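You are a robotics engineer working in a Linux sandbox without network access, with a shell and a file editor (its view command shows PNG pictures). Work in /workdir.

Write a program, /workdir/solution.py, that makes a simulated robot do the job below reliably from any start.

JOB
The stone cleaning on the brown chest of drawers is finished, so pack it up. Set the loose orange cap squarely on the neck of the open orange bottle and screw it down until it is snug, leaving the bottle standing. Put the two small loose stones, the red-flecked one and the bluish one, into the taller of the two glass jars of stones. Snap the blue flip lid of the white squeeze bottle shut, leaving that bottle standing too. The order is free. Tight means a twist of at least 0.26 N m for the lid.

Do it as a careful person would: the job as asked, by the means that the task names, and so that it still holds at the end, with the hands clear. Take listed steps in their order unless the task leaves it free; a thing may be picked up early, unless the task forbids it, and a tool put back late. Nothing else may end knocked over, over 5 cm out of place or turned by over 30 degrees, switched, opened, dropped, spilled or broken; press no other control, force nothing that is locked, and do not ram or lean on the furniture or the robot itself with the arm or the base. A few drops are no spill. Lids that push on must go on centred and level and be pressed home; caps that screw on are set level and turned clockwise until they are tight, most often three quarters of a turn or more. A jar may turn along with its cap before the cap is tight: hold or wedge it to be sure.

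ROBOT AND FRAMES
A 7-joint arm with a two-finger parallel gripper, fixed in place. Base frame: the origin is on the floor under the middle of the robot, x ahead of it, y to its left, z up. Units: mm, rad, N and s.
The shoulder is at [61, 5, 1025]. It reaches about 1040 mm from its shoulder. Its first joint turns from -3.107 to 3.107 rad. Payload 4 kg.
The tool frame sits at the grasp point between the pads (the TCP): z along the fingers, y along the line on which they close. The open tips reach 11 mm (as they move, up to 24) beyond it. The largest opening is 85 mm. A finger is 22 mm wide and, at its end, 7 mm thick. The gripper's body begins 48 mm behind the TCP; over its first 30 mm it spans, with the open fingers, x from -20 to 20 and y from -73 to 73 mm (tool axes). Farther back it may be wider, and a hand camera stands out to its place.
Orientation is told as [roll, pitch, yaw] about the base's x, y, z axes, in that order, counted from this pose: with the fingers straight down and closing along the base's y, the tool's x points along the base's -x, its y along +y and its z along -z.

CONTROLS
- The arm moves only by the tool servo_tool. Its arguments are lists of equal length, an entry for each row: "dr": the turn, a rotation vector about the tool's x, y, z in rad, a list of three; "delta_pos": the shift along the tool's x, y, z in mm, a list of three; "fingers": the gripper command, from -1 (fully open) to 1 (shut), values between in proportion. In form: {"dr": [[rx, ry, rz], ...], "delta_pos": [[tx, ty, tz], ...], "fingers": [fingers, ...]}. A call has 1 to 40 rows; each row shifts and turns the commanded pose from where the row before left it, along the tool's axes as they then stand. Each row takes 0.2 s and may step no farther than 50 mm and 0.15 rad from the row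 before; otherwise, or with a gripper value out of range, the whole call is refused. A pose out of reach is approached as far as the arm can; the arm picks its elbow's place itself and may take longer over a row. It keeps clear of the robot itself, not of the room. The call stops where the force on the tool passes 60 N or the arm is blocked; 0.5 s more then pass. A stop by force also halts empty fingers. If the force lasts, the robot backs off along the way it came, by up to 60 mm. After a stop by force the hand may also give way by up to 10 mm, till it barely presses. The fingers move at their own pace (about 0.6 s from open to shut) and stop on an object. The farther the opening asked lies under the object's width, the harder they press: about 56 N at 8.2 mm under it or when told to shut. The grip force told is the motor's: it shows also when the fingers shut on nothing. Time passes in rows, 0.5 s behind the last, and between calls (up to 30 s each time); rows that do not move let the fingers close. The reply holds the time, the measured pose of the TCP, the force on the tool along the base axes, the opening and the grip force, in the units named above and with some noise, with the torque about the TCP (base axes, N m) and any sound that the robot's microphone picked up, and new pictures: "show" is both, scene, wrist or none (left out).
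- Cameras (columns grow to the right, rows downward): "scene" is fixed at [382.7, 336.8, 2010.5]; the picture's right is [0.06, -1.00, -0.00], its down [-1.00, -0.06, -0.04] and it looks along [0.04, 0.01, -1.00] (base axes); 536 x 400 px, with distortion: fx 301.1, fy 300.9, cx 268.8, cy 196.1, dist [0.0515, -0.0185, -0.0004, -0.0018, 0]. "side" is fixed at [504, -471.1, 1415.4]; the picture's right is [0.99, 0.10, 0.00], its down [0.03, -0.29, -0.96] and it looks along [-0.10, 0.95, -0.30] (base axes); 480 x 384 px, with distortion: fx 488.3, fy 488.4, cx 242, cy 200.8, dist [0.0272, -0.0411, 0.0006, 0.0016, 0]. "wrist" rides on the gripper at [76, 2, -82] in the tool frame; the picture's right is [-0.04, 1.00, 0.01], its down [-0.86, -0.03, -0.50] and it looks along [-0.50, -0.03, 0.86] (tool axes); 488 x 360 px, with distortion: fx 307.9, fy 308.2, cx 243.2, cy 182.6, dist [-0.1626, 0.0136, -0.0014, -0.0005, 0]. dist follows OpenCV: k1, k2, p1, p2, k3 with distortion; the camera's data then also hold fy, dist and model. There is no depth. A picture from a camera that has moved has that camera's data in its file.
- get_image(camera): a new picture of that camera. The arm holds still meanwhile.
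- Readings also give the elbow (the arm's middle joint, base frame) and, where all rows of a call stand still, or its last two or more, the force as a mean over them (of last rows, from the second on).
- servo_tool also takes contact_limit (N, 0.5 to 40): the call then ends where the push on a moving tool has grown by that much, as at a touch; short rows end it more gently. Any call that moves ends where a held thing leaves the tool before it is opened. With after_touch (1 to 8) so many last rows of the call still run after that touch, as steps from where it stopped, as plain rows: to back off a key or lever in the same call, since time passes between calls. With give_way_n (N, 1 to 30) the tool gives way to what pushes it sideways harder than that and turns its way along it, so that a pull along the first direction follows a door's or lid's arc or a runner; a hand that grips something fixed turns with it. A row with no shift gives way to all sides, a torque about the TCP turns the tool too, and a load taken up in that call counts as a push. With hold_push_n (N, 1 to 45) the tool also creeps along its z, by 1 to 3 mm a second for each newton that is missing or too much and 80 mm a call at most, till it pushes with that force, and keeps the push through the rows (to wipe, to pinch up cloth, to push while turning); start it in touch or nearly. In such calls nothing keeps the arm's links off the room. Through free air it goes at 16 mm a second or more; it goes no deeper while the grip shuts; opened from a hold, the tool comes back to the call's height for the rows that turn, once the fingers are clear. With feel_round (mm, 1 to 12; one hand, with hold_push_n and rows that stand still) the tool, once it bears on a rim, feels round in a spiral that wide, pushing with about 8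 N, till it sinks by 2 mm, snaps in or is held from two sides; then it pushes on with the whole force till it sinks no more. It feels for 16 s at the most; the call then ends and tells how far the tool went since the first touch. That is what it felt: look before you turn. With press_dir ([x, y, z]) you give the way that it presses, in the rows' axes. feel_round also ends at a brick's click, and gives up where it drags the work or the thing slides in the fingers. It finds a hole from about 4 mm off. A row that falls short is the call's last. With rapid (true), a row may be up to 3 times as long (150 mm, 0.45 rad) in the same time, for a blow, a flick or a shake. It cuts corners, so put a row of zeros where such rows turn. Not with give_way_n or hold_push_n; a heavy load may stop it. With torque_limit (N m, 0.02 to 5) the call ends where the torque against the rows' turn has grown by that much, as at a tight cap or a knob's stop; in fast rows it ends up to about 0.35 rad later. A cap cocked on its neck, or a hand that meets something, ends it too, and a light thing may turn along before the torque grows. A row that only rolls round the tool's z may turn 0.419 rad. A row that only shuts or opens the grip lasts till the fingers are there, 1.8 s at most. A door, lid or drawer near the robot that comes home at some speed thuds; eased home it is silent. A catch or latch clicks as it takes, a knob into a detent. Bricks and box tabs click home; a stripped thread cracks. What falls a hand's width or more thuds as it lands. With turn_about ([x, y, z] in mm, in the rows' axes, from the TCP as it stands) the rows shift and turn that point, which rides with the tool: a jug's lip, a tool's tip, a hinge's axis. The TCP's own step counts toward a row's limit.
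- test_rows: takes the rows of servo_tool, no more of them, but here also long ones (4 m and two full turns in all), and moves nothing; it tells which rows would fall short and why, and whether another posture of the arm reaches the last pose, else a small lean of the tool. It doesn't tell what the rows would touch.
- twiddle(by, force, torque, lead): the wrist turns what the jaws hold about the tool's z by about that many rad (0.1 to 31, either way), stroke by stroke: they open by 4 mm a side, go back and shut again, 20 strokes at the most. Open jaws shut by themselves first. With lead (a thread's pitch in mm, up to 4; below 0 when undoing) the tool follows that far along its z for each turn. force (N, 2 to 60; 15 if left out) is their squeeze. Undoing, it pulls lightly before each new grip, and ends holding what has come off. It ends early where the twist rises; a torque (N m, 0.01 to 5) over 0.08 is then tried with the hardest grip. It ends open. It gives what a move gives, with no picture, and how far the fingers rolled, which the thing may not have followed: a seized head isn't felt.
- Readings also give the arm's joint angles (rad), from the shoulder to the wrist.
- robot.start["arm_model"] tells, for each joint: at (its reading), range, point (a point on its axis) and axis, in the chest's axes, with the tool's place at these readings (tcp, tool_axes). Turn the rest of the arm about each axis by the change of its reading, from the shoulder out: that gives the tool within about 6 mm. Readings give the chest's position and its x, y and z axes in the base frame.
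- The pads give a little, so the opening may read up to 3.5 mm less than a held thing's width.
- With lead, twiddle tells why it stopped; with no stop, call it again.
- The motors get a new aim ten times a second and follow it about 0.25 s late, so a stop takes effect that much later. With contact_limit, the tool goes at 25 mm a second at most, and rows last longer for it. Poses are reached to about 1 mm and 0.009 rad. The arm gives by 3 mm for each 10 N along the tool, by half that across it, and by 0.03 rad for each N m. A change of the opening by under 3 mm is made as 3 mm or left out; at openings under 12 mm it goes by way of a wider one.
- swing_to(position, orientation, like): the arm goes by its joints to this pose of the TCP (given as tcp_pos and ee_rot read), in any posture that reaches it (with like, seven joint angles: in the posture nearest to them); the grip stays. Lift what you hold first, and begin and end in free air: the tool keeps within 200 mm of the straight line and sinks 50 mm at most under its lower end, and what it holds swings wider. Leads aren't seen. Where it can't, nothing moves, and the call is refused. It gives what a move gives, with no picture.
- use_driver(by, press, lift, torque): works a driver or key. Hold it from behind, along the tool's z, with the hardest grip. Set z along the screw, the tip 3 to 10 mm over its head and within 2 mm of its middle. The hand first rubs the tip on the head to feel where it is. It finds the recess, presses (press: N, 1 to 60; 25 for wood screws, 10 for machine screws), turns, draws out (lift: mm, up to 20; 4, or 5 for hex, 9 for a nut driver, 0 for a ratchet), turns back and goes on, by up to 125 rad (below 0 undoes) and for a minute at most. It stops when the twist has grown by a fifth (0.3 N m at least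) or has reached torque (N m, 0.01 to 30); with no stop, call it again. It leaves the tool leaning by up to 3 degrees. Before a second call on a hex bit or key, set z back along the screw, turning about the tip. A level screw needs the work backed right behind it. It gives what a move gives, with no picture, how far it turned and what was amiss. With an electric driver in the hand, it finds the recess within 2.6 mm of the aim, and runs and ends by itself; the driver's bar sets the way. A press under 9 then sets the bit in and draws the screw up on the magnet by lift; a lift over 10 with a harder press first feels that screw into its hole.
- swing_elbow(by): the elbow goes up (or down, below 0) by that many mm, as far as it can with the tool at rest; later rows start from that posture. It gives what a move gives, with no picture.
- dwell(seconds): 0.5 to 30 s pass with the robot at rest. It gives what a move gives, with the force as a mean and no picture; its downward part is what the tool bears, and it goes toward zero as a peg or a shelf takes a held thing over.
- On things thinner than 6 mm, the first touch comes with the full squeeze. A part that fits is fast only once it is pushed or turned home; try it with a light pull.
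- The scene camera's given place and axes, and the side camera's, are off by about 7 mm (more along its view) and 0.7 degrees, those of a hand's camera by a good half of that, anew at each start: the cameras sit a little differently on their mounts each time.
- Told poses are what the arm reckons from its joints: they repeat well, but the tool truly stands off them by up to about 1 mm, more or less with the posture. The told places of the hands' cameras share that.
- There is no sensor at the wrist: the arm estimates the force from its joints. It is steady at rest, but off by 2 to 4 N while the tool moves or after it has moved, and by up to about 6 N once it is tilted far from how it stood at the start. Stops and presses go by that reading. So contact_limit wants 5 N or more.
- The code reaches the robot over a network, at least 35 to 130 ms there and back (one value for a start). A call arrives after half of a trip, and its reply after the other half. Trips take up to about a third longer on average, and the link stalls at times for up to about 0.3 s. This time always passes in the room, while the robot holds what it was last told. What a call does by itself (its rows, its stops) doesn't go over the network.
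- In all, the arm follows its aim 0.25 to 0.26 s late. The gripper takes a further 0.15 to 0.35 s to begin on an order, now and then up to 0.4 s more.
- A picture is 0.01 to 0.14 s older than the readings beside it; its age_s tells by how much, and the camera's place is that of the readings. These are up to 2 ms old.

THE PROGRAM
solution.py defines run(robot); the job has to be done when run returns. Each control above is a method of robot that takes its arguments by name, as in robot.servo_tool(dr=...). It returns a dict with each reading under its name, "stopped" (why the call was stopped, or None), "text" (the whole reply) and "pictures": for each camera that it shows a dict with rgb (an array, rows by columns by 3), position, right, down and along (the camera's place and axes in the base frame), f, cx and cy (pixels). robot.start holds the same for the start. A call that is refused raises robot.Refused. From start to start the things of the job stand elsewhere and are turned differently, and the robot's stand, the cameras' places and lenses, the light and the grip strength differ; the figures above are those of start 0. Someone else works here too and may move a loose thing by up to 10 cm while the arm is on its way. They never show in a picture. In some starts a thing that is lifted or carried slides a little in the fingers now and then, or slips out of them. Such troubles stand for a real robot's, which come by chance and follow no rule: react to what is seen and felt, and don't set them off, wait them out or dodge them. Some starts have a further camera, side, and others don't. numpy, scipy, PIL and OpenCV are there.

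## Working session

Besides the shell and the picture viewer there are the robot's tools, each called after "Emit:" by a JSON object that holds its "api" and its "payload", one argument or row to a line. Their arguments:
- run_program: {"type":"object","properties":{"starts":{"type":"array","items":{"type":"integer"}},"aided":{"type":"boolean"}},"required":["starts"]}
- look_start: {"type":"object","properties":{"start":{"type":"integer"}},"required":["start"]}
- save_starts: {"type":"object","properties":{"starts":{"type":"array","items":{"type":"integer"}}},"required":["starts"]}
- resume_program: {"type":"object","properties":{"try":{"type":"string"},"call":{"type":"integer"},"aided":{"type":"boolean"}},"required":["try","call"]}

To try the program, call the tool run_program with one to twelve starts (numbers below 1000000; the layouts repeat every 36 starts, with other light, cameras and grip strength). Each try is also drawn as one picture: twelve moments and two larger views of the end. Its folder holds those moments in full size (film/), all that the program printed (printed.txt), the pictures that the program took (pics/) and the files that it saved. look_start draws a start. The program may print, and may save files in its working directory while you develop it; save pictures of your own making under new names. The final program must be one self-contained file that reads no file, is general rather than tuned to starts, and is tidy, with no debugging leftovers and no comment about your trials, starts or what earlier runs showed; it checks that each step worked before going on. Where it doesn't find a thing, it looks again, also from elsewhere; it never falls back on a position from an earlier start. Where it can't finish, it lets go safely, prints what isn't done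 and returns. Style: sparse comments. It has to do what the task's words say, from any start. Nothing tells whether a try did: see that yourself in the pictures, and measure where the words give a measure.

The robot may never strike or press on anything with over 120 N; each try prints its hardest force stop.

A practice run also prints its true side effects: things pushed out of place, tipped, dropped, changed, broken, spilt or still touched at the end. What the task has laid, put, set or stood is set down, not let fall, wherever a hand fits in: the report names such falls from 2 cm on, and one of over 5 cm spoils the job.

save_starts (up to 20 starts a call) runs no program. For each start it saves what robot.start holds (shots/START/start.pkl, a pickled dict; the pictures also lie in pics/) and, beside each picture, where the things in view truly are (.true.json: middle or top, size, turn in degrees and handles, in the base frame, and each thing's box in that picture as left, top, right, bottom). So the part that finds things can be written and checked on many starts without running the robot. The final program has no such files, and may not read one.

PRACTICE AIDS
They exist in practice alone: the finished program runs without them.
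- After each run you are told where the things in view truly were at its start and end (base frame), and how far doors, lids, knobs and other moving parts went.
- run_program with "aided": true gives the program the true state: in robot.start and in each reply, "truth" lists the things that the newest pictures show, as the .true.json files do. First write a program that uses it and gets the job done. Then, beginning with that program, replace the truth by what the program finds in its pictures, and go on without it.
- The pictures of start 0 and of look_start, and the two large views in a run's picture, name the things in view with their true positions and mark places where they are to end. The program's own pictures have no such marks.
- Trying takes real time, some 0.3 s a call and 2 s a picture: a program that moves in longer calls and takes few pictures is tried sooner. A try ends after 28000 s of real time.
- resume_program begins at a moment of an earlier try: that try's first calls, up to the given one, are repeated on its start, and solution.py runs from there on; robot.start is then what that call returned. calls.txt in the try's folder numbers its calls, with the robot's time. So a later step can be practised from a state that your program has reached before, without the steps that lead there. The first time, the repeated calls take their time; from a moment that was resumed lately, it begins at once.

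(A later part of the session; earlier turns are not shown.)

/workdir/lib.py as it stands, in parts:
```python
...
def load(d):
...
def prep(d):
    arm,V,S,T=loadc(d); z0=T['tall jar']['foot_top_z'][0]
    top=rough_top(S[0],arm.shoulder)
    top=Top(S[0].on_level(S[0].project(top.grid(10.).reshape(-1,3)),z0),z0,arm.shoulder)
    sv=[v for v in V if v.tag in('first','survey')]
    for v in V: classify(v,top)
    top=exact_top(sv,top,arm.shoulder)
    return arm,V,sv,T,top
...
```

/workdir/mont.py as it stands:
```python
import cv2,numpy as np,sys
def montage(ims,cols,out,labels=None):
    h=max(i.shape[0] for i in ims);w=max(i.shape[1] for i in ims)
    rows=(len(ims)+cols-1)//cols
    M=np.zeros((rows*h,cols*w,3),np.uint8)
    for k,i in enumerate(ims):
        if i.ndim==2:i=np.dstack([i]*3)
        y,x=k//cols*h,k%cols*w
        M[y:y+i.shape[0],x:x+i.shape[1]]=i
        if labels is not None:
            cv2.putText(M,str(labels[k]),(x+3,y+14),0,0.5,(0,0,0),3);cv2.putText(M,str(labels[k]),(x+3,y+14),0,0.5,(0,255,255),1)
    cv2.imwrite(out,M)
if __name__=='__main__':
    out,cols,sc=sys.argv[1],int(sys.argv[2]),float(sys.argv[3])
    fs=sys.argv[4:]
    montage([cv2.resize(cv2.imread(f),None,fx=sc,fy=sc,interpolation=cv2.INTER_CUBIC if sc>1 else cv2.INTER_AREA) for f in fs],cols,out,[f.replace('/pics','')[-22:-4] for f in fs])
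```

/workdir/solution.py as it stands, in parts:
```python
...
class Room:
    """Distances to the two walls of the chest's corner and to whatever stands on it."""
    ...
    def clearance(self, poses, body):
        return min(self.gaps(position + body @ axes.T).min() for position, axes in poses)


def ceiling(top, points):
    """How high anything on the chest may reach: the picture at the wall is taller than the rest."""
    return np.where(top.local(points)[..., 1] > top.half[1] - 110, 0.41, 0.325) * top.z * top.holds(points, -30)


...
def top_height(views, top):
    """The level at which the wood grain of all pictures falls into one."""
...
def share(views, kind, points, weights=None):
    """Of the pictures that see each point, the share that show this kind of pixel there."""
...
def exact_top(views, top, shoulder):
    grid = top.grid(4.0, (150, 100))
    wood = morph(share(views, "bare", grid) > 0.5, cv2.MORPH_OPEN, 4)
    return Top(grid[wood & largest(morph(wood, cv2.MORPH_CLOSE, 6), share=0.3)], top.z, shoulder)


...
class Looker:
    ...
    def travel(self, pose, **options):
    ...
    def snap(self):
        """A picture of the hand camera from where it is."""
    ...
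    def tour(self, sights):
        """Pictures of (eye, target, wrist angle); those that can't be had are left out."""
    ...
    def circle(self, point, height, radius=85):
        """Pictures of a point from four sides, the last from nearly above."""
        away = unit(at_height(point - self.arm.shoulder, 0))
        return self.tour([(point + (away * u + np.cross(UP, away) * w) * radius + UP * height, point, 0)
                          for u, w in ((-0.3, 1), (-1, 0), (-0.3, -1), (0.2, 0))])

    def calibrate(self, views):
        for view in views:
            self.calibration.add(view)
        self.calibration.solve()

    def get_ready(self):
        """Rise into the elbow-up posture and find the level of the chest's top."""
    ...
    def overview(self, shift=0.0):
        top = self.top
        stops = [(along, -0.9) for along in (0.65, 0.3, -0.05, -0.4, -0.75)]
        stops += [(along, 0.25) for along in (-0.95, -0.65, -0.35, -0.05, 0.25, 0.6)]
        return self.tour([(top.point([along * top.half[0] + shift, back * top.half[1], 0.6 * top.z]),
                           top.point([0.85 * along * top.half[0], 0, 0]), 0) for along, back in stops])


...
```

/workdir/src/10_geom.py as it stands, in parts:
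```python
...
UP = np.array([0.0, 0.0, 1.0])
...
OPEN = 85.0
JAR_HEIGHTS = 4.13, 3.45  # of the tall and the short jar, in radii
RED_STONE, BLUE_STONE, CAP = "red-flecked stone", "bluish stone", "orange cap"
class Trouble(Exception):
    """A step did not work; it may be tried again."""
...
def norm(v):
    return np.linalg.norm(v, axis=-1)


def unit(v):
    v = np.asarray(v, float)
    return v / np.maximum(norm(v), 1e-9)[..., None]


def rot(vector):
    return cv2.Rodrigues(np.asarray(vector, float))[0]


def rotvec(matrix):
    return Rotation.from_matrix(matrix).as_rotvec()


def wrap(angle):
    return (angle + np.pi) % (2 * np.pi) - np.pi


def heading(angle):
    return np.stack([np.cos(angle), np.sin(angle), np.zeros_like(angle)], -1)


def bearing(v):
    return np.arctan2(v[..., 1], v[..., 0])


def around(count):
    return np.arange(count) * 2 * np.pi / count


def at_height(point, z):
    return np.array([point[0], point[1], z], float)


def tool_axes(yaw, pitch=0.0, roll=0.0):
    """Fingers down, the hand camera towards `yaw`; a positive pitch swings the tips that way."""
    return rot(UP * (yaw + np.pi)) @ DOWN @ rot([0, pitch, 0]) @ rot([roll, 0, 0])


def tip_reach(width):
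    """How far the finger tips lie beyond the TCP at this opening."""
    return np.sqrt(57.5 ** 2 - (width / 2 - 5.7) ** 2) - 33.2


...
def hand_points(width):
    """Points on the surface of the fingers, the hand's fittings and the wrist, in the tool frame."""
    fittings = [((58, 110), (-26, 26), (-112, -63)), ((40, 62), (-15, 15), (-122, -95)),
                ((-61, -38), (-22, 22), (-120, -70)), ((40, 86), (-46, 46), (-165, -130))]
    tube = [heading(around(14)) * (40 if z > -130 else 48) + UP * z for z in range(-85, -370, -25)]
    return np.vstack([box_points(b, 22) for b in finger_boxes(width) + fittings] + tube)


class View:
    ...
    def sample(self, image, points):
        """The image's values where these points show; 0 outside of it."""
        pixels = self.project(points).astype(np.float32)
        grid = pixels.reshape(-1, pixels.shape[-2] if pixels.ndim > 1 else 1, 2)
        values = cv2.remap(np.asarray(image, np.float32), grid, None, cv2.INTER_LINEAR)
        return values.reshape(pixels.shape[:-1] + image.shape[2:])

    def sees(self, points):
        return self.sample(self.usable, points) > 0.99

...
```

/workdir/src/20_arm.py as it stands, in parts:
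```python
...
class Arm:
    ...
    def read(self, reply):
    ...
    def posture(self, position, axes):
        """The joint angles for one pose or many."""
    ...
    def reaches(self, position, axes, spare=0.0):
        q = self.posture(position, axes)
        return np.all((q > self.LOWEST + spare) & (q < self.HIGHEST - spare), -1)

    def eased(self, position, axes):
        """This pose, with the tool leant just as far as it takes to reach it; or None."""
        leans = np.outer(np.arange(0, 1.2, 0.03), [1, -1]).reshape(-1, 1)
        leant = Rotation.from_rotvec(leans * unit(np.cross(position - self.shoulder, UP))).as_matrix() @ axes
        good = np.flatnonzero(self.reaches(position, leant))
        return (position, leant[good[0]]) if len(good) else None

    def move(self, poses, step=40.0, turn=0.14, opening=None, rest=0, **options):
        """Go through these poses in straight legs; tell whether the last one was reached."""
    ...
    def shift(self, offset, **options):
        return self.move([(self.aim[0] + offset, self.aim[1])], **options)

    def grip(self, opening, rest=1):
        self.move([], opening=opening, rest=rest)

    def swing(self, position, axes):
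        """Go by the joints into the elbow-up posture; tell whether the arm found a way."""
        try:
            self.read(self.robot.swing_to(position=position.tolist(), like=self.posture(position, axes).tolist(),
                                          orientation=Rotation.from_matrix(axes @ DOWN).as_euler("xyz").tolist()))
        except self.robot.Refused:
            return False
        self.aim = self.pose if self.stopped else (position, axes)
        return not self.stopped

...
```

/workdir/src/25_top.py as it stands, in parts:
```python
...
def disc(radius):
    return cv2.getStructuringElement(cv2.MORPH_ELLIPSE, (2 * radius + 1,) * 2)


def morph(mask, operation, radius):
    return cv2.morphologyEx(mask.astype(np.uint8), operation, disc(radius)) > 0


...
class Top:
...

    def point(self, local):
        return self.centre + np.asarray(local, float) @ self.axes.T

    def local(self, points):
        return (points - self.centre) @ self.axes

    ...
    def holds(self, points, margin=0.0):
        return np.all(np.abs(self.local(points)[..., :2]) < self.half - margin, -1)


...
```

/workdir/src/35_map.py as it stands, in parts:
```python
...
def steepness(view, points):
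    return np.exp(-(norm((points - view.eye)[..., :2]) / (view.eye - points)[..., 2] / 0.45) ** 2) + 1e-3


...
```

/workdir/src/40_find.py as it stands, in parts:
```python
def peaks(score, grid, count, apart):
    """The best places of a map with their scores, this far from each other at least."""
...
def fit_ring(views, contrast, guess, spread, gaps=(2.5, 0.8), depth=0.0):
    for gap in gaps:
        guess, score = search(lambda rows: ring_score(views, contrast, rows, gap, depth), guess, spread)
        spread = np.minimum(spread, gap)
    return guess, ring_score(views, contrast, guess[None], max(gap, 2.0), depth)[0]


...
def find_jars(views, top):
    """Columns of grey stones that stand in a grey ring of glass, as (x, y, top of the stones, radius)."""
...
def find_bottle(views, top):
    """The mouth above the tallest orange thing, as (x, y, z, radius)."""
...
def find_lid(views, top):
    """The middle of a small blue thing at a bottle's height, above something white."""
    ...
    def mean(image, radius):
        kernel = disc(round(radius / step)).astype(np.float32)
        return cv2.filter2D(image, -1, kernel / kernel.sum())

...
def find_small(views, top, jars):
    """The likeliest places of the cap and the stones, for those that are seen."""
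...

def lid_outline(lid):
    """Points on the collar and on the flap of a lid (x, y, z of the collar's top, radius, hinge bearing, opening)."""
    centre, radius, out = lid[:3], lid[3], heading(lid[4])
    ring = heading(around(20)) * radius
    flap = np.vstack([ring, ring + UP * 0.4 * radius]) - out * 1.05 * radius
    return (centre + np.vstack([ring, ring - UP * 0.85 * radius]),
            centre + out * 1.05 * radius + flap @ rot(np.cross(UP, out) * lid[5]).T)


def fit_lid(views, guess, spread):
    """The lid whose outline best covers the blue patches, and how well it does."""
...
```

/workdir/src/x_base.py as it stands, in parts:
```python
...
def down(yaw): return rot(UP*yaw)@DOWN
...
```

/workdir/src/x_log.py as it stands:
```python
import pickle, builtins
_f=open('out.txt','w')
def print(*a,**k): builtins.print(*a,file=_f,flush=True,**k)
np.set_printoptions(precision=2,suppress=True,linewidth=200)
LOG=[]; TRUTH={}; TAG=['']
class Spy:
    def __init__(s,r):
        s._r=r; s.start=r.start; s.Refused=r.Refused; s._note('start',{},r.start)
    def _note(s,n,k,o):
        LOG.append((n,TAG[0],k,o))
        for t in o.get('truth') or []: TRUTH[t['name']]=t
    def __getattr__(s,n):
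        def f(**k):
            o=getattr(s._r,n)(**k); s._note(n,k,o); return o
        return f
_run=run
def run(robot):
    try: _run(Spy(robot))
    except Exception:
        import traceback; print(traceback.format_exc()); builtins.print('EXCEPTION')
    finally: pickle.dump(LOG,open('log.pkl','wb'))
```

View /workdir/v/a.png

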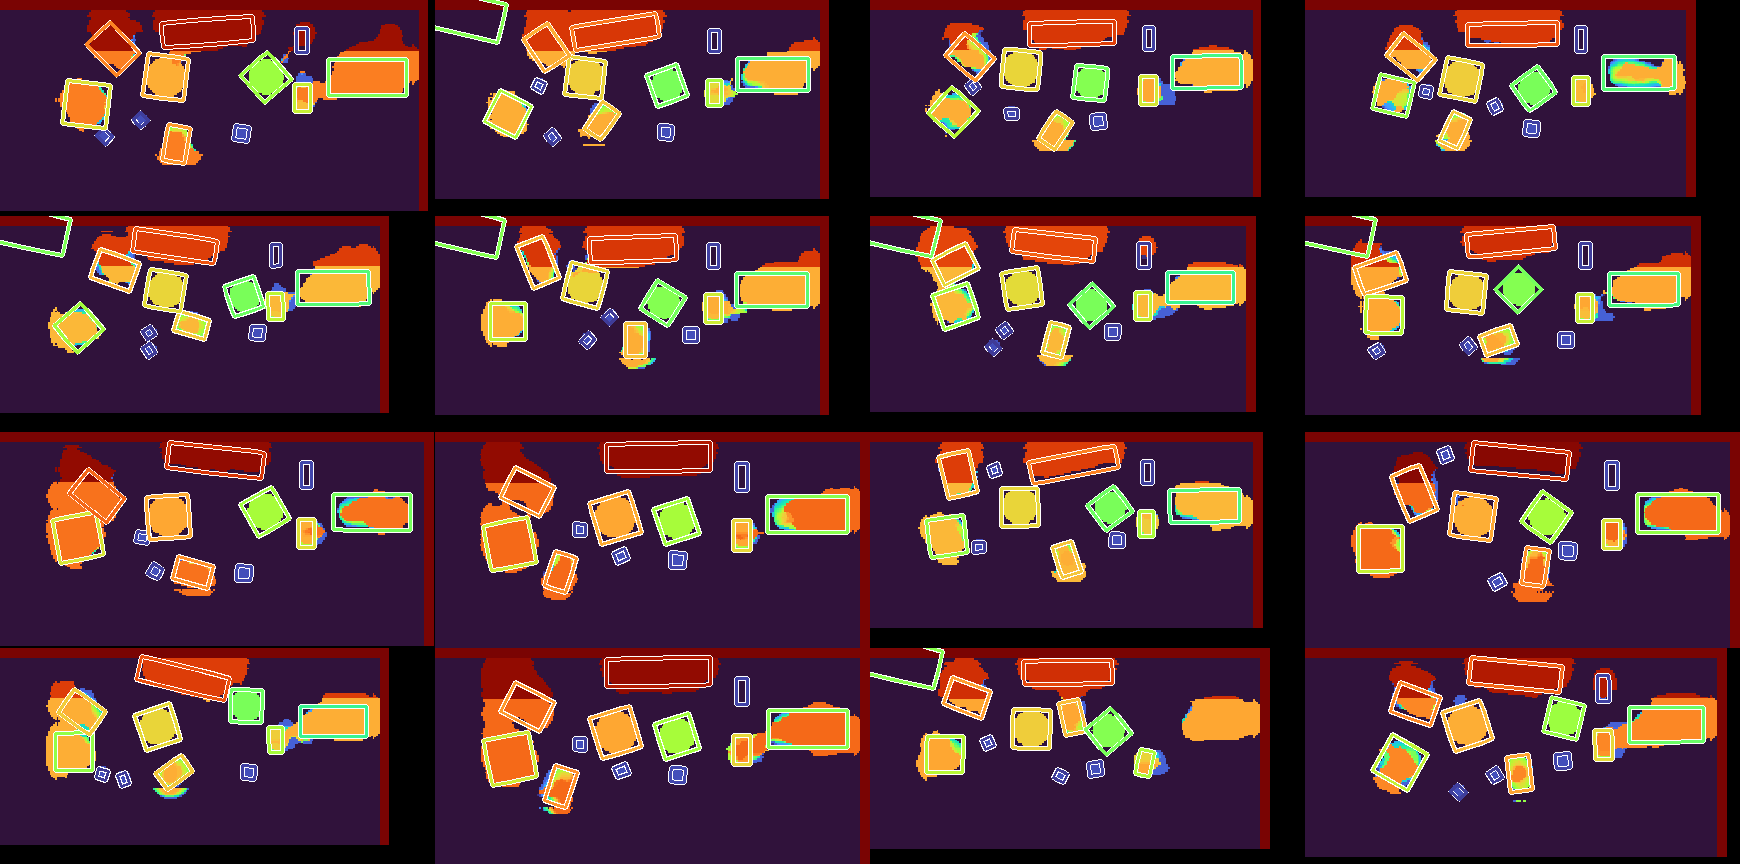

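```bash
cd /workdir && cat > src/45_scene.py <<'E'
class Scene:
    """Where the things of the job are, and how high the rest may reach."""

    def __init__(self, views, top):
        self.top, self.views = top, list(views)
        self.jars = find_jars(views, top)
        self.mouth = find_bottle(views, top)
        self.lid = find_lid(views, top)
        self.small = find_small(views, top, self.jars)

    def heights(self, grid, without):
        def near(place, radius):
            return norm(grid[..., :2] - place[:2]) < radius

        top, inside = self.top, self.top.holds(grid, 10)
        taken = (share(self.views, "bare", grid, steepness) < 0.4) & inside
        for place in self.small.values():
            taken &= ~near(place, 25)
        for jar in self.jars:
            taken &= ~near(jar, jar[3] + 10)
        taken = ndimage.binary_fill_holes(morph(taken, cv2.MORPH_OPEN, 2))
        taken |= morph(taken, cv2.MORPH_DILATE, 4) & ~inside
        heights = taken * ceiling(top, grid)
        posts = [(place, 19, 24) for name, place in self.small.items() if name not in without]
        posts += [(jar, jar[3], tall * jar[3]) for jar, tall in zip(self.jars, JAR_HEIGHTS)][JAR in without:]
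        if self.lid is not None:
            grey = morph(share(self.views, "grey", grid, steepness) * taken > 0.6, cv2.MORPH_OPEN, 4)
            low = near(self.lid, 65) | near(self.lid, 300) & ~morph(grey, cv2.MORPH_DILATE, 6)
            heights[low] = np.minimum(heights[low], 0.205 * top.z)
            posts += [(self.lid, 45, self.lid[2] + 55 - top.z)] * (LID not in without)
        if self.mouth is not None:
            height, body = self.mouth[2] - top.z, taken & near(self.mouth, 75)
            heights[body] = height - 30
            posts += [(self.mouth, 22, height + 24), (self.mouth, 32, height - 10)] * (BOTTLE not in without)
        for place, radius, height in posts:
            heights = np.maximum(heights, height * near(place, radius))
        return heights

    def room(self, *without):
        return Room(self.top, lambda grid: self.heights(grid, without))


E
sed -i 's/^RED_STONE, BLUE_STONE, CAP = .*/&\nJAR, BOTTLE, LID = "tall jar", "orange bottle", "flip lid"/' src/10_geom.py
python3 - <<'E'
s=open('/workdir/src/40_find.py').read()
s=s.replace('def lid_outline','''def fit_stone(view, top, place):
    """The middle of the speckled patch near this place in a close picture, or None."""
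    offsets = np.arange(-45.0, 46)
    grid = at_height(place, top.z + 11) + np.stack(np.meshgrid(offsets, offsets, [0.0]), -1)[:, :, 0]
    odd = morph(view.sample(~view.bare & view.usable & (view.tint[..., 1] > 0), grid) > 0.5, cv2.MORPH_CLOSE, 3)
    kernel = np.pad(disc(13), 11) / disc(13).sum() - 0.7 * (disc(24) - np.pad(disc(19), 5)) / (np.pi * 215)
    match = cv2.filter2D(odd.astype(np.float32), -1, kernel) * (norm(grid - grid[45, 45]) < 16)
    for middle, score in peaks(match, grid, 1, 0):
        print("# stone", round(float(score), 2))
        if score > 0.5:
            return grid[morph(odd, cv2.MORPH_OPEN, 4) & (norm(grid - middle) < 20)].mean(0)
    return None


def lid_outline''')
open('/workdir/src/40_find.py','w').write(s)
s=open('/workdir/src/20_arm.py').read()
s=s.replace('''    def swing(self''','''    def settle(self):
        """In free air: take the measured pose as the commanded one."""
        self.move([], rest=1)
        self.aim = self.pose

    def give(self, force):
        """How far the arm yields to this force on the tool."""
        axes = self.aim[1]
        return axes @ (force @ axes * [0.15, 0.15, 0.3])

    def swing(self''')
open('/workdir/src/20_arm.py','w').write(s)
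E
cat > src/60_job.py <<'E'
# ---------------------------------------------------------------- the job

def turned(pose, centre, angle):
    """This pose turned anticlockwise about the upright through `centre`."""
    turn = rot(UP * angle)
    return centre + turn @ (pose[0] - centre), turn @ pose[1]


def moved(poses, offset):
    return [(position + offset, axes) for position, axes in poses]


def foot_in_hand(pitch, width, gap):
    """Where, in the tool frame, a thing's foot lies when the finger tips pinch it this far above the top."""
    x = -np.clip(15 * pitch, -7, 7)
    return np.array([x, 0, tip_reach(width)]) - tool_axes(0, pitch)[2] * (gap + (11 - abs(x)) * abs(np.sin(pitch)))


def flap_push(lid, axes):
    """For shut fingers held so: the TCP's way that folds the flap down, and its leverage at the start."""
    radius, out = lid[3], heading(lid[4])
    pin, hinge = np.cross(UP, out), lid[:3] + out * 1.05 * radius

    def touch(angle, spot):
        """Where the TCP stands to touch the flap's rim, or its face (None), and which way it pushes."""
        length, face = -rot(pin * angle) @ out, rot(pin * angle) @ UP
        point, push, overhang = hinge + radius * (0.4 * face + 1.55 * length), -face, 0.0
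        if spot is not None:
            spoke = length * np.cos(spot) + pin * np.sin(spot)
            point, overhang = hinge + radius * (0.4 * face + 1.05 * length + spoke), 12.0
            push = unit(np.cross(axes[:, 2], np.cross(face, spoke)))
            push *= -np.sign(push @ (spoke + 0.01 * face))
        corner = np.clip(push @ axes * 4, -1, 1) * [11, 7.5, 0] + UP * (tip_reach(0) - overhang)
        return point - axes @ corner, push, push @ np.cross(point - hinge, pin)

    spot = max(np.linspace(-1.0, 1.0, 11), key=lambda s: touch(lid[5], s)[2])
    stops = [touch(angle, spot if axes[:, 2] @ rot(pin * angle) @ UP > 0.05 else None)
             for angle in np.linspace(max(lid[5], 0.35), 0.15, 12)]
    start, push, leverage = stops[0]
    return [start - 11 * push] + [stop[0] for stop in stops], leverage


class Job(Looker):
    def __init__(self, robot):
        super().__init__(robot)
        self.scene = None
        self.done = []
        self.way_out = []
        self.taken_from = None
        self.cap_on = False
        self.cap_width = None
        self.first_drop = None

    def survey(self, earlier=(), shift=0.0):
        self.room = Room(self.top, lambda points: ceiling(self.top, points))
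        self.arm.grip(OPEN)
        views = self.overview(shift)
        if earlier:
            self.calibrate(views)
            views += earlier
            self.top.rise_to(top_height(views, self.top))
            self.top = exact_top(views, self.top, self.arm.shoulder)
        self.scene = Scene(views, self.top)
        self.room = self.scene.room()
        dev_scene(self)

    def rising(self, pose, direction, straight):
        """Poses from this one up into free air; the tool may lean once it has gone `straight` mm. Or None."""
        length = max(straight, (1.325 * self.top.z + 55 - pose[0][2]) / direction[2])
        way = [(pose[0] + direction * d, pose[1]) for d in np.linspace(0, straight, 4)]
        if not all(self.arm.reaches(*p) for p in way):
            return None
        way += [self.arm.eased(pose[0] + direction * d, pose[1]) for d in np.arange(straight + 25, length + 25, 25)]
        if None in way or np.abs(np.diff([self.arm.posture(*p) for p in way], axis=0)).max() > 0.6:
            return None
        return way

    def withdraw(self):
        """Back up the way that the hand came down."""
        way, self.way_out = [p for p in self.way_out if p[0][2] > self.arm.position[2] + 3], []
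        arrived = self.arm.move(way, step=20)
        if not arrived:
            self.way_out = way
            raise Trouble("the hand was stopped on its way up: " + str(self.arm.stopped))

    def approach(self, poses):
        if not self.arm.move(poses, step=20, contact_limit=9):
            raise Trouble("the hand met something: " + str(self.arm.stopped))

    # ------------------------------------------------------------ picking up

    def plan_pick(self, name, width, gap, pitches):
        """The freest way down to a thing; `pitches` maps the tool's possible leans to their costs."""
        room, place = self.scene.room(name, *self.done), at_height(self.scene.small[name], self.top.z)
        plans = []
        for opening in (width + 22, width + 12):
            body = hand_points(opening)
            for pitch, yaw in itertools.product(pitches, around(36)):
                axes, foot = tool_axes(yaw, pitch), foot_in_hand(pitch, width, gap)
                grasp = place - axes @ foot, axes
                if not self.arm.reaches(*grasp, 0.03) or room.clearance([grasp], body) < 3:
                    continue
                for direction in [UP, -axes[:, 2]][:1 + bool(pitch)]:
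                    way = self.rising(grasp, direction, 60)
                    if way:
                        free = np.array([room.clearance([pose], body) for pose in way])
                        merit = (min(free.min(), 22) + 0.2 * np.minimum(free, 40).mean() - pitches[pitch]
                                 + 0.6 * (opening - width) - 0.5 * abs(self.arm.posture(*grasp)[6]))
                        plans += [(merit, way, opening, pitch, foot, free.min())] * int(free.min() >= 3)
        if not plans:
            raise Trouble("the hand has no room at the " + name)
        plan = max(plans, key=lambda plan: plan[0])
        print("# plan", name, len(plans), plan[2:])
        return plan[1:5]

    def pick(self, name, width, gap, pitches, locate):
        """Take a thing up; return the tool's lean and the place of the thing's foot in the tool frame."""
        arm = self.arm
        way, opening, pitch, foot = self.plan_pick(name, width, gap, pitches)
        arm.grip(opening)
        self.travel(way[-1])
        self.way_out = way
        self.approach(way[:2:-1])
        place = locate(self.snap())
        if place is None:
            raise Trouble("the " + name + " is no longer where it was seen")
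        dev_err(name, place)
        arm.aim = arm.pose
        way = self.way_out = moved(way[:4], at_height(place - self.scene.small[name], 0)) + way[4:]
        self.approach(way[2::-1])
        arm.grip(width + 6)
        arm.grip(0, rest=2)
        print("# width", arm.width)
        if not 0.55 * width < arm.width < width + 8:
            arm.grip(opening)
            raise Trouble("the fingers missed the " + name)
        self.taken_from = way, opening
        dev_held(self, name, foot)
        self.withdraw()
        return pitch, foot

    def look_at_small(self, name):
        if name not in self.scene.small:
            raise Trouble("the " + name + " was not found")
        place = self.scene.small[name]
        views = self.tour([(place + self.top.along * side + UP * 0.5 * self.top.z, place, 0) for side in (-35, 35)])
        self.scene.views += views
        return views

    # ------------------------------------------------------------ the stones

    def plan_drop(self, jar, foot):
        """The most upright way down into the jar, to a spot beside the stone that is in it already."""
        room, body = self.scene.room(JAR), hand_points(40)
        rim = at_height(jar, self.top.z + JAR_HEIGHTS[0] * jar[3])
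        plans = []
        for pitch, yaw, side in itertools.product(np.arange(-0.3, 0.7, 0.1), around(24), (1, -1)):
            axes, offset = tool_axes(yaw, pitch), heading(yaw) * side * 12
            low = rim + offset - UP * 50 - axes @ foot, axes
            way = self.arm.reaches(*low, 0.03) and self.rising(low, -axes[:, 2], 75)
            if way:
                free = room.clearance(way, body)
                apart = 0 if self.first_drop is None else norm(offset - self.first_drop)
                merit = min(free, 25) + apart - 30 * abs(pitch) + 10 * pitch * side - abs(self.arm.posture(*low)[6])
                plans += [(merit, way, offset, pitch, free)] * int(free >= 5)
        if not plans:
            raise Trouble("the hand has no room at the jar")
        plan = max(plans, key=lambda plan: plan[0])
        print("# drop", plan[2:])
        return plan[1:3]

    def pack_stone(self, name):
        arm, top = self.arm, self.top
        if len(self.scene.jars) < 2:
            raise Trouble("the two jars were not found")
        self.look_at_small(name)
        pitches = {pitch: 22 * abs(pitch) for pitch in (0, 0.15, -0.15, 0.3, -0.3, 0.5, -0.5, 0.7)}
        _, foot = self.pick(name, 30, 4, pitches, lambda view: fit_stone(view, top, self.scene.small[name]))
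        jar = self.scene.jars[0]
        way, offset = self.plan_drop(jar, foot)
        self.travel(way[-1], step=25)
        self.way_out = way
        self.approach(way[:2:-1])
        ring, score = fit_ring([self.snap()], greyer, [*jar[:2], top.z + 4, jar[3]], [8, 8, 0, 0], (3.0,))
        print("# jar", ring[:2] - jar[:2], score)
        dev_held(self, name, foot)
        if not arm.move(way[2::-1], step=3, contact_limit=6):
            print("# touch", arm.position - way[0][0], arm.force)
            arm.shift(-3 * arm.axes[:, 2])
        dev_held(self, name, foot)
        self.taken_from = None
        arm.grip(arm.width + 8, rest=3)
        self.first_drop = offset
        self.withdraw()
        dev_jar(self, name)

    # ------------------------------------------------------------ the cap

    def plan_turns(self, room, seat, pitch, foot):
        """The pose that seats the cap at the start of the longest free clockwise stroke, and that stroke."""
        arm, body, yaws = self.arm, hand_points(60), -around(48)
        poses = [(seat - tool_axes(yaw, pitch) @ foot, tool_axes(yaw, pitch)) for yaw in yaws]
        good = [arm.reaches(*pose, 0.03) and arm.reaches(pose[0] + UP * 32, pose[1])
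                and room.clearance([pose], body) >= 12 for pose in poses]
        runs = [(good[i:] + good[:i] + [False]).index(False) for i in range(48)]
        return poses[np.argmax(runs)], (max(runs) - 1) * 2 * np.pi / 48

    def press(self, rest, force):
        """Bear down with about this force from the pose in which the tool just touches."""
        self.arm.move([(rest[0] - self.arm.give(UP * force), rest[1])], step=3, rest=2)

    def screw_cap(self):
        arm, top = self.arm, self.top
        if self.scene.mouth is None:
            raise Trouble("the orange bottle was not found")
        views = self.circle(self.scene.mouth[:3], 200)
        self.calibrate(views)
        mouth, score = fit_ring(views, hollow, self.scene.mouth, [5, 5, 12, 2])
        print("# mouth", score); dev_err(BOTTLE, mouth)
        if score < 0.45:
            raise Trouble("the bottle's mouth was not found")
        views = self.look_at_small(CAP)
        cap, score = fit_ring(views, more_orange, [*self.scene.small[CAP][:2], top.z + 24, 20], [8, 8, 0, 3], depth=24)
        width, height = 2 * mouth[3] + 6.5, 1.45 * mouth[3]
        print("# cap", cap, score, width, height)
        room, seat = self.scene.room(BOTTLE), mouth[:3] - UP * 2
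        turns = {pitch: self.plan_turns(room, seat, pitch, foot_in_hand(pitch, width, 6))
                 for pitch in (0, 0.15, -0.15, 0.3, -0.3, 0.45, -0.45, 0.6, -0.6, 0.75)}
        pitches = {pitch: 25 * abs(pitch) + 8 / stroke for pitch, (_, stroke) in turns.items() if stroke > 0.7}
        print("# strokes", {p: round(t[1], 1) for p, t in turns.items()})

        def locate(view):
            ring, score = fit_ring([view], more_orange, [*cap[:2], top.z + height - 1, width / 2], [10, 10, 0, 2],
                                   depth=height - 2)
            print("# cap close", ring, score)
            return ring[:3] if score > 0.3 else None

        pitch, foot = self.pick(CAP, width, 6, pitches, locate)
        start, stroke = turns[pitch]
        way = self.rising(start, UP, 32)
        self.travel(way[-1], step=25)
        self.way_out = way
        self.approach(way[:2:-1])
        view = self.snap()
        ring, score = fit_ring([view], hollow, mouth, [6, 6, 0, 0])
        print("# mouth close", ring - mouth, score)
        dev_held(self, CAP, foot)
        arm.aim = arm.pose
        arm.move([way[3]])
        arm.move(moved([start], -8 * UP), step=2, contact_limit=7)
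        print("# seat", arm.position - start[0], arm.force, arm.moment)
        dev_held(self, CAP, foot)
        self.taken_from = None
        rest = at_height(start[0], arm.position[2]), start[1]
        total = 0.0
        for _ in range(12):
            self.press(rest, 45)
            print("# pressed", arm.position - rest[0], arm.force, arm.moment)
            pressed, angle = arm.aim, 0.0
            while angle < stroke - 0.05:
                stops = np.arange(angle + 0.06, min(angle + 1.0, stroke) + 0.01, 0.06)
                poses = [turned((pressed[0] - UP * 0.64 * a, pressed[1]), seat, -a) for a in stops]
                free = arm.move(poses, torque_limit=0.15, rest=2)
                angle += wrap(-rotvec(arm.axes @ pressed[1].T)[2] - angle) if not free else stops[-1] - angle
                print("# turn", round(total + angle, 2), arm.position - rest[0], arm.force, arm.moment, arm.stopped)
                if not free:
                    dev_bottle(self)
                    for _ in range(6):
                        arm.move([turned(arm.aim, seat, -0.04)], rest=3)
                        print("# more", arm.position - rest[0], arm.force, arm.moment)
                        dev_bottle(self)
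                    arm.shift(arm.give(UP * arm.force[2]), step=3)
                    arm.grip(width + 16)
                    self.way_out = self.rising(arm.aim, UP, 32) or moved([arm.aim], UP * 32)
                    self.withdraw()
                    return
            total += angle
            rest = rest[0] - UP * 0.64 * angle, rest[1]
            arm.move([turned(rest, seat, -angle)], step=3)
            arm.grip(width + 14)
            arm.move([turned(rest, seat, -a) for a in np.linspace(angle, 0, int(angle / 0.13) + 2)])
            arm.grip(0, rest=2)
            if total > 7:
                break
        raise Trouble("the cap did not get tight")

    # ------------------------------------------------------------ the flip lid

    def plan_flap(self, lid):
        arm, room, body = self.arm, self.scene.room(LID), hand_points(0)
        plans = []
        for lean, side, yaw in itertools.product(np.arange(0, 1.25, 0.15), around(16), around(12)):
            axes = rot(heading(side) * lean) @ tool_axes(yaw + lid[4])
            if (lean == 0 and side) or not arm.reaches(lid[:3] + UP * 15 - 24 * axes[:, 2], axes):
                continue
            places, leverage = flap_push(lid, axes)
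            if arm.reaches(np.array(places), axes, 0.02).all():
                merit = min(leverage, 18) - 10 * lean - abs(arm.posture(places[0], axes)[6]) - abs(np.sin(2 * yaw))
                plans.append((merit, [(place, axes) for place in places], lean, leverage))
        for need in (14, 5):
            for _, path, lean, leverage in sorted(plans, key=lambda plan: -plan[0]):
                if room.clearance(path, body) >= need:
                    ways = [self.rising(pose, -pose[1][:, 2], 40) for pose in (path[0], path[-1])]
                    if all(ways) and room.clearance(ways[0] + ways[1], body) >= need:
                        print("# flap", lean, leverage, need)
                        return path, *ways
        raise Trouble("the hand has no room at the flip lid")

    def shut_lid(self):
        arm = self.arm
        if self.scene.lid is None:
            raise Trouble("the blue lid was not found")
        lid, score = fit_lid(self.circle(self.scene.lid, 230), [*self.scene.lid, 19, 0, 1.4], [16, 16, 14, 3, np.pi, 1.3])
        print("# lid", lid, score)
        if score < 0.45:
            raise Trouble("the blue lid was not found")
        path, way_in, way_out = self.plan_flap(lid)
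        self.travel(way_in[-1])
        arm.grip(0)
        self.way_out = way_in
        self.approach(way_in[::-1])
        if not arm.move(path, step=3, contact_limit=9):
            print("# flap stop", arm.force, arm.position - path[-1][0])
        self.way_out = way_out
        dev_lid(self)
        arm.shift(-16 * UP, step=1.5, contact_limit=6)
        rest, heard = arm.pose, arm.heard
        print("# touch", arm.position - path[-1][0], arm.force, heard)
        for force in range(8, 50, 8):
            if "click" in heard:
                break
            self.press(rest, force)
            heard += arm.heard
            print("# press", arm.position - rest[0], arm.force, heard)
        arm.move([rest], step=3)
        self.withdraw()
        dev_lid(self)
        if "click" not in heard:
            raise Trouble("the lid did not click")

    def work(self):
        self.survey(self.get_ready())
        steps = {CAP: self.screw_cap, RED_STONE: lambda: self.pack_stone(RED_STONE),
                 BLUE_STONE: lambda: self.pack_stone(BLUE_STONE), LID: self.shut_lid}
        for name, step in steps.items():
            TAG[0] = name
            try:
                step()
                self.done.append(name)
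            except Trouble as trouble:
                print("TROUBLE", name, trouble)
                self.arm.grip(self.arm.width + 14)
                self.withdraw()
            self.arm.settle()
            self.arm.grip(OPEN)


def run(robot):
    Job(robot).work()
E
python3 - <<'E'
s=open('/workdir/src/25_top.py').read()
s=s.replace('''    def point(self, local):''','''    def rise_to(self, z):
        self.z = self.centre[2] = z

    def point(self, local):''')
open('/workdir/src/25_top.py','w').write(s)
E
cat >> src/x_log.py <<'E'
TN={RED_STONE:'jasper stone',BLUE_STONE:'sodalite stone',CAP:'lid',BOTTLE:'cleaner bottle',JAR:'tall jar',LID:'cream cleanser flip lid'}
def dev(f):
    def g(*a):
        if TRUTH:
            try: f(*a)
            except KeyError as e: print('dev?',e)
    return g
def _c(n): return np.array(TRUTH[TN[n]]['centre'])
@dev
def dev_scene(j):
    s=j.scene
    print('@ z',j.top.z-TRUTH['tall jar']['foot_top_z'][0],j.top.half.round(),{n[:3]:int(norm((p[:3]-_c(n))[:2])) for n,p in [*s.small.items(),(BOTTLE,s.mouth),(LID,s.lid)]+[(JAR,p) for p in s.jars[:1]] if p is not None})
@dev
def dev_err(n,p): print('@ err',n[:8],p[:2]-_c(n)[:2])
@dev
def dev_held(j,n,foot):
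    j.robot.get_image(camera='wrist'); t=TRUTH[TN[n]]
    print('@ held',(_c(n)-j.arm.position)@j.arm.axes-foot,t['tilt'],j.arm.width)
@dev
def dev_jar(j,n):
    a=_c(n); j.robot.get_image(camera='wrist'); t=TRUTH['tall jar']; rim=at_height(t['centre'],t['foot_top_z'][1])
    print('@ jar from',a-rim,'to',[_c(k)-rim for k in (RED_STONE,BLUE_STONE) if k==n or k in j.done])
@dev
def dev_bottle(j):
    j.robot.get_image(camera='wrist'); b=TRUTH['cleaner bottle']; c=TRUTH['lid']
    print('@ bottle',b['centre'],b['yaw'],b['tilt'],'cap',c['centre'],c['yaw'],c['tilt'])
@dev
def dev_lid(j):
    j.robot.get_image(camera='wrist'); b=TRUTH['cream cleanser']
    print('@ lid',TRUTH[TN[LID]]['now'],b['centre'],b['yaw'],b['tilt'])
E
cat > build.sh <<'E'
cd /workdir; cat src/[0-9]*.py src/x_log.py > solution.py; python3 -m py_compile solution.py
E
cat > out.sh <<'E'
# out.sh [run prefix] : compact out.txt of the last batch
cd /workdir; p=${1:-$(ls runs | tail -1 | cut -c1-3)}; for d in runs/$p*; do echo "== $d"; sed 's/array//g; s/np.float[0-9]*//g; s/  */ /g; s/\.0\b//g; s/, /,/g; s/\[ /[/g; s/ \]/]/g; s/\(\.[0-9][0-9]\)[0-9]*/\1/g' $d/out.txt | tr -d "'()" | cut -c1-220; done
E
cat > t14.py <<'E'
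from lib import *
import lib
for d in runs('011')+runs('010'):
    arm,V,sv,T,top=prep(d); t=time.time()
    out=[]; lib.print=lambda *a: 0
    f='cache/S2'+d.split('/')[-1]
    if not os.path.exists(f):
        S=Scene(sv,top); pickle.dump({k:v for k,v in S.__dict__.items() if k!='views'},open(f,'wb'))
    S=Scene.__new__(Scene); S.__dict__=pickle.load(open(f,'rb')); S.views=sv
    lib.print=lambda *a: out.append(a)
    j=Job.__new__(Job); j.arm=arm; j.top=top; j.scene=S; j.done=[]; j.first_drop=None; s=d[-2:]+' '
    for n in (RED_STONE,BLUE_STONE):
        try: j.plan_pick(n,30,4,{pitch: 22 * abs(pitch) for pitch in (0, 0.15, -0.15, 0.3, -0.3, 0.5, -0.5, 0.7)}); o=out[-1]; s+='%s n%d o%d p%.2f f%d | '%(n[0],o[2],o[3][0],o[3][1],o[3][3])
        except Trouble as e: s+=str(e)
    try: j.plan_drop(S.jars[0],foot_in_hand(0,30,4)); s+='drop p%.1f f%d | '%out[-1][1][1:]
    except Trouble as e: s+=str(e)
    room=S.room(BOTTLE); turns = {pitch: j.plan_turns(room, S.mouth[:3], pitch, foot_in_hand(pitch, 40, 6)) for pitch in (0, 0.15, -0.15, 0.3, -0.3, 0.45, -0.45, 0.6, -0.6, 0.75)}
    try: j.plan_pick(CAP,40,6,{pitch: 25 * abs(pitch) + 8 / stroke for pitch, (_, stroke) in turns.items() if stroke > 0.7}); o=out[-1]; s+='cap n%d o%d p%.2f f%d s%.1f| '%(o[2],o[3][0],o[3][1],o[3][3],turns[o[3][1]][1])
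    except Trouble as e: s+=str(e)
    L=T['cream cleanser flip lid']; o=np.cross(L['axis'],UP); lid=np.r_[L['pivot']-o*20,19,bearing(o),np.radians(L['now'])]
    try: j.plan_flap(lid); s+='lid %d lean%.2f lev%.0f %d'%(L['now'],*out[-1][1:])
    except Trouble as e: s+=str(e)
    print(s,'%.0fs'%(time.time()-t),flush=True)
E
sh build.sh; python3 t14.py
```

```text
t0 r n44 o52 p-0.50 f22 | b n133 o52 p-0.15 f21 | drop p0.0 f36 | cap n749 o62 p0.00 f35 s5.2| lid 142 lean0.90 lev18 14 17s
t5 r n492 o52 p0.00 f25 | b n11 o52 p0.00 f7 | drop p0.0 f28 | cap n307 o62 p0.00 f35 s5.2| lid 141 lean0.00 lev19 14 17s
t6 r n162 o52 p-0.15 f29 | the hand has no room at the bluish stonedrop p0.0 f25 | cap n248 o62 p-0.15 f25 s5.4| lid 102 lean0.60 lev23 14 14s
t9 r n41 o52 p-0.15 f14 | the hand has no room at the bluish stonedrop p0.0 f28 | cap n86 o62 p-0.30 f20 s4.7| lid 103 lean0.00 lev36 14 14s
10 r n443 o52 p0.00 f29 | b n232 o52 p-0.15 f21 | drop p0.0 f25 | cap n136 o62 p-0.30 f20 s2.0| lid 110 lean0.60 lev19 14 15s
12 r n433 o52 p0.00 f30 | the hand has no room at the bluish stonedrop p0.0 f26 | cap n150 o62 p-0.15 f18 s5.4| lid 148 lean0.90 lev16 14 14s
14 r n382 o52 p0.00 f25 | b n245 o52 p0.00 f20 | drop p0.0 f26 | cap n134 o62 p-0.45 f29 s1.8| lid 133 lean0.75 lev14 14 15s
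17 r n37 o52 p-0.50 f22 | b n3 o52 p-0.50 f5 | drop p0.0 f26 | cap n218 o62 p-0.15 f22 s5.5| lid 110 lean0.75 lev22 14 13s
38 r n31 o52 p-0.50 f20 | b n150 o52 p-0.30 f20 | drop p0.2 f73 | cap n470 o62 p0.00 f35 s5.4| lid 119 lean0.00 lev30 14 16s
40 r n141 o52 p-0.30 f20 | the hand has no room at the bluish stonedrop p0.3 f85 | cap n82 o62 p0.75 f30 s1.2| lid 145 lean0.15 lev21 14 14s
49 r n6 o52 p-0.50 f20 | the hand has no room at the bluish stonedrop p0.0 f27 | cap n58 o62 p-0.45 f21 s3.3| lid 113 lean0.00 lev33 14 14s
51 r n152 o52 p-0.30 f25 | the hand has no room at the bluish stonedrop p0.0 f50 | cap n8 o62 p-0.15 f11 s2.6| lid 124 lean0.15 lev24 14 14s
t1 r n333 o52 p0.15 f21 | b n96 o52 p-0.30 f18 | drop p0.0 f30 | cap n314 o62 p-0.15 f32 s5.4| lid 125 lean0.90 lev15 14 15s
t2 r n26 o52 p-0.50 f18 | b n165 o52 p-0.30 f22 | drop p0.2 f80 | cap n502 o62 p0.00 f35 s5.4| lid 119 lean0.00 lev30 14 13s
t3 the hand has no room at the red-flecked stoneb n364 o52 p0.00 f30 | drop p0.0 f28 | cap n225 o62 p-0.15 f20 s5.5| lid 137 lean0.75 lev17 14 14s
t4 r n137 o52 p-0.30 f20 | the hand has no room at the bluish stonedrop p0.3 f78 | cap n82 o62 p0.60 f20 s1.4| lid 145 lean0.15 lev21 14 11s
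t7 r n260 o52 p0.00 f22 | b n368 o52 p-0.15 f25 | drop p0.0 f26 | cap n34 o62 p-0.60 f20 s1.8| lid 134 lean0.00 lev22 14 15s
t8 r n78 o52 p-0.30 f15 | b n114 o52 p-0.50 f22 | drop p0.0 f30 | cap n385 o62 p0.00 f29 s5.4| lid 104 lean0.75 lev18 14 14s
11 r n556 o52 p0.00 f30 | b n197 o52 p0.00 f15 | drop p0.0 f25 | cap n146 o62 p0.45 f25 s2.0| lid 123 lean0.90 lev21 14 14s
13 r n4 o52 p-0.50 f18 | the hand has no room at the bluish stonedrop p0.0 f33 | cap n48 o62 p-0.45 f20 s3.3| lid 113 lean0.00 lev33 14 11s
15 r n197 o52 p-0.15 f25 | the hand has no room at the bluish stonedrop p0.1 f60 | cap n8 o62 p-0.15 f14 s2.6| lid 124 lean0.15 lev24 14 13s
16 r n530 o52 p0.00 f30 | b n14 o52 p-0.50 f15 | drop p0.0 f26 | cap n221 o62 p0.00 f15 s5.2| lid 122 lean0.90 lev23 14 15s
18 r n44 o52 p-0.50 f11 | b n8 o52 p-0.30 f5 | drop p0.0 f25 | cap n43 o62 p-0.30 f5 s1.3| lid 115 lean0.90 lev16 14 12s
19 r n192 o52 p-0.15 f18 | b n318 o52 p0.00 f25 | drop p0.0 f52 | cap n272 o62 p0.00 f35 s5.2| lid 146 lean0.15 lev19 14 12s
```

```bash
cd /workdir && cat >> lib.py <<'E'
def scene(d):
    arm,V,sv,T,top=prep(d); f='cache/S2'+d.split('/')[-1]
    if not os.path.exists(f):
        S=Scene(sv,top); pickle.dump({k:v for k,v in S.__dict__.items() if k!='views'},open(f,'wb'))
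    S=Scene.__new__(Scene); S.__dict__=pickle.load(open(f,'rb')); S.views=sv
    j=Job.__new__(Job); j.arm=arm; j.top=top; j.scene=S; j.done=[]; j.first_drop=None
    return j,V,T
E
cat > t15.py <<'E'
from lib import *
ims=[]
for d,n in [('011_start6',1),('011_start9',1),('011_start12',1),('011_start40',1),('011_start49',1),('011_start51',1),('010_start3',0),('011_start17',1)]:
    j,V,T=scene('runs/'+d); S=j.scene; top=j.top; n=(RED_STONE,BLUE_STONE)[n]; p=at_height(S.small[n],top.z)
    o=np.arange(-220,220.); g=p+top.along*o[None,:,None]-top.back*o[:,None,None]
    w=[steepness(v,g)**2*v.sees(g) for v in V[1:]]
    im=(sum(v.sample(v.rgb,g)*a[...,None] for v,a in zip(V[1:],w))/(sum(w)[...,None]+1e-9))[...,::-1].astype(np.uint8).copy()
    h=cv2.resize(S.heights(g[2::5,2::5],(n,)),None,fx=5,fy=5,interpolation=0)
    cv2.drawContours(im,cv2.findContours((h>0).astype(np.uint8),cv2.RETR_LIST,1)[0],-1,(0,255,0))
    for q in hand_points(44): cv2.circle(im,(int(220+q[1]),int(220+q[0])),0,(0,255,255))
    s=top.local(j.arm.shoulder)-top.local(p); cv2.line(im,(220,220),(int(220+s[0]),int(220-s[1])),(255,0,255)); print(d,s)
    ims.append(im)
montage(ims,4,'v/a.png')
E
python3 t15.py
```

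```text
011_start6 [-186.8 -418.4  262. ]
011_start9 [ 424.3 -356.   257.8]
011_start12 [-400.3 -404.   260.9]
011_start40 [ 604.3 -409.2  162.8]
011_start49 [   3.8 -512.6  272.6]
011_start51 [ 254.4 -690.7  151.8]
010_start3 [ -72.3 -284.5  269.9]
011_start17 [-133.7 -210.6  251.5]
```

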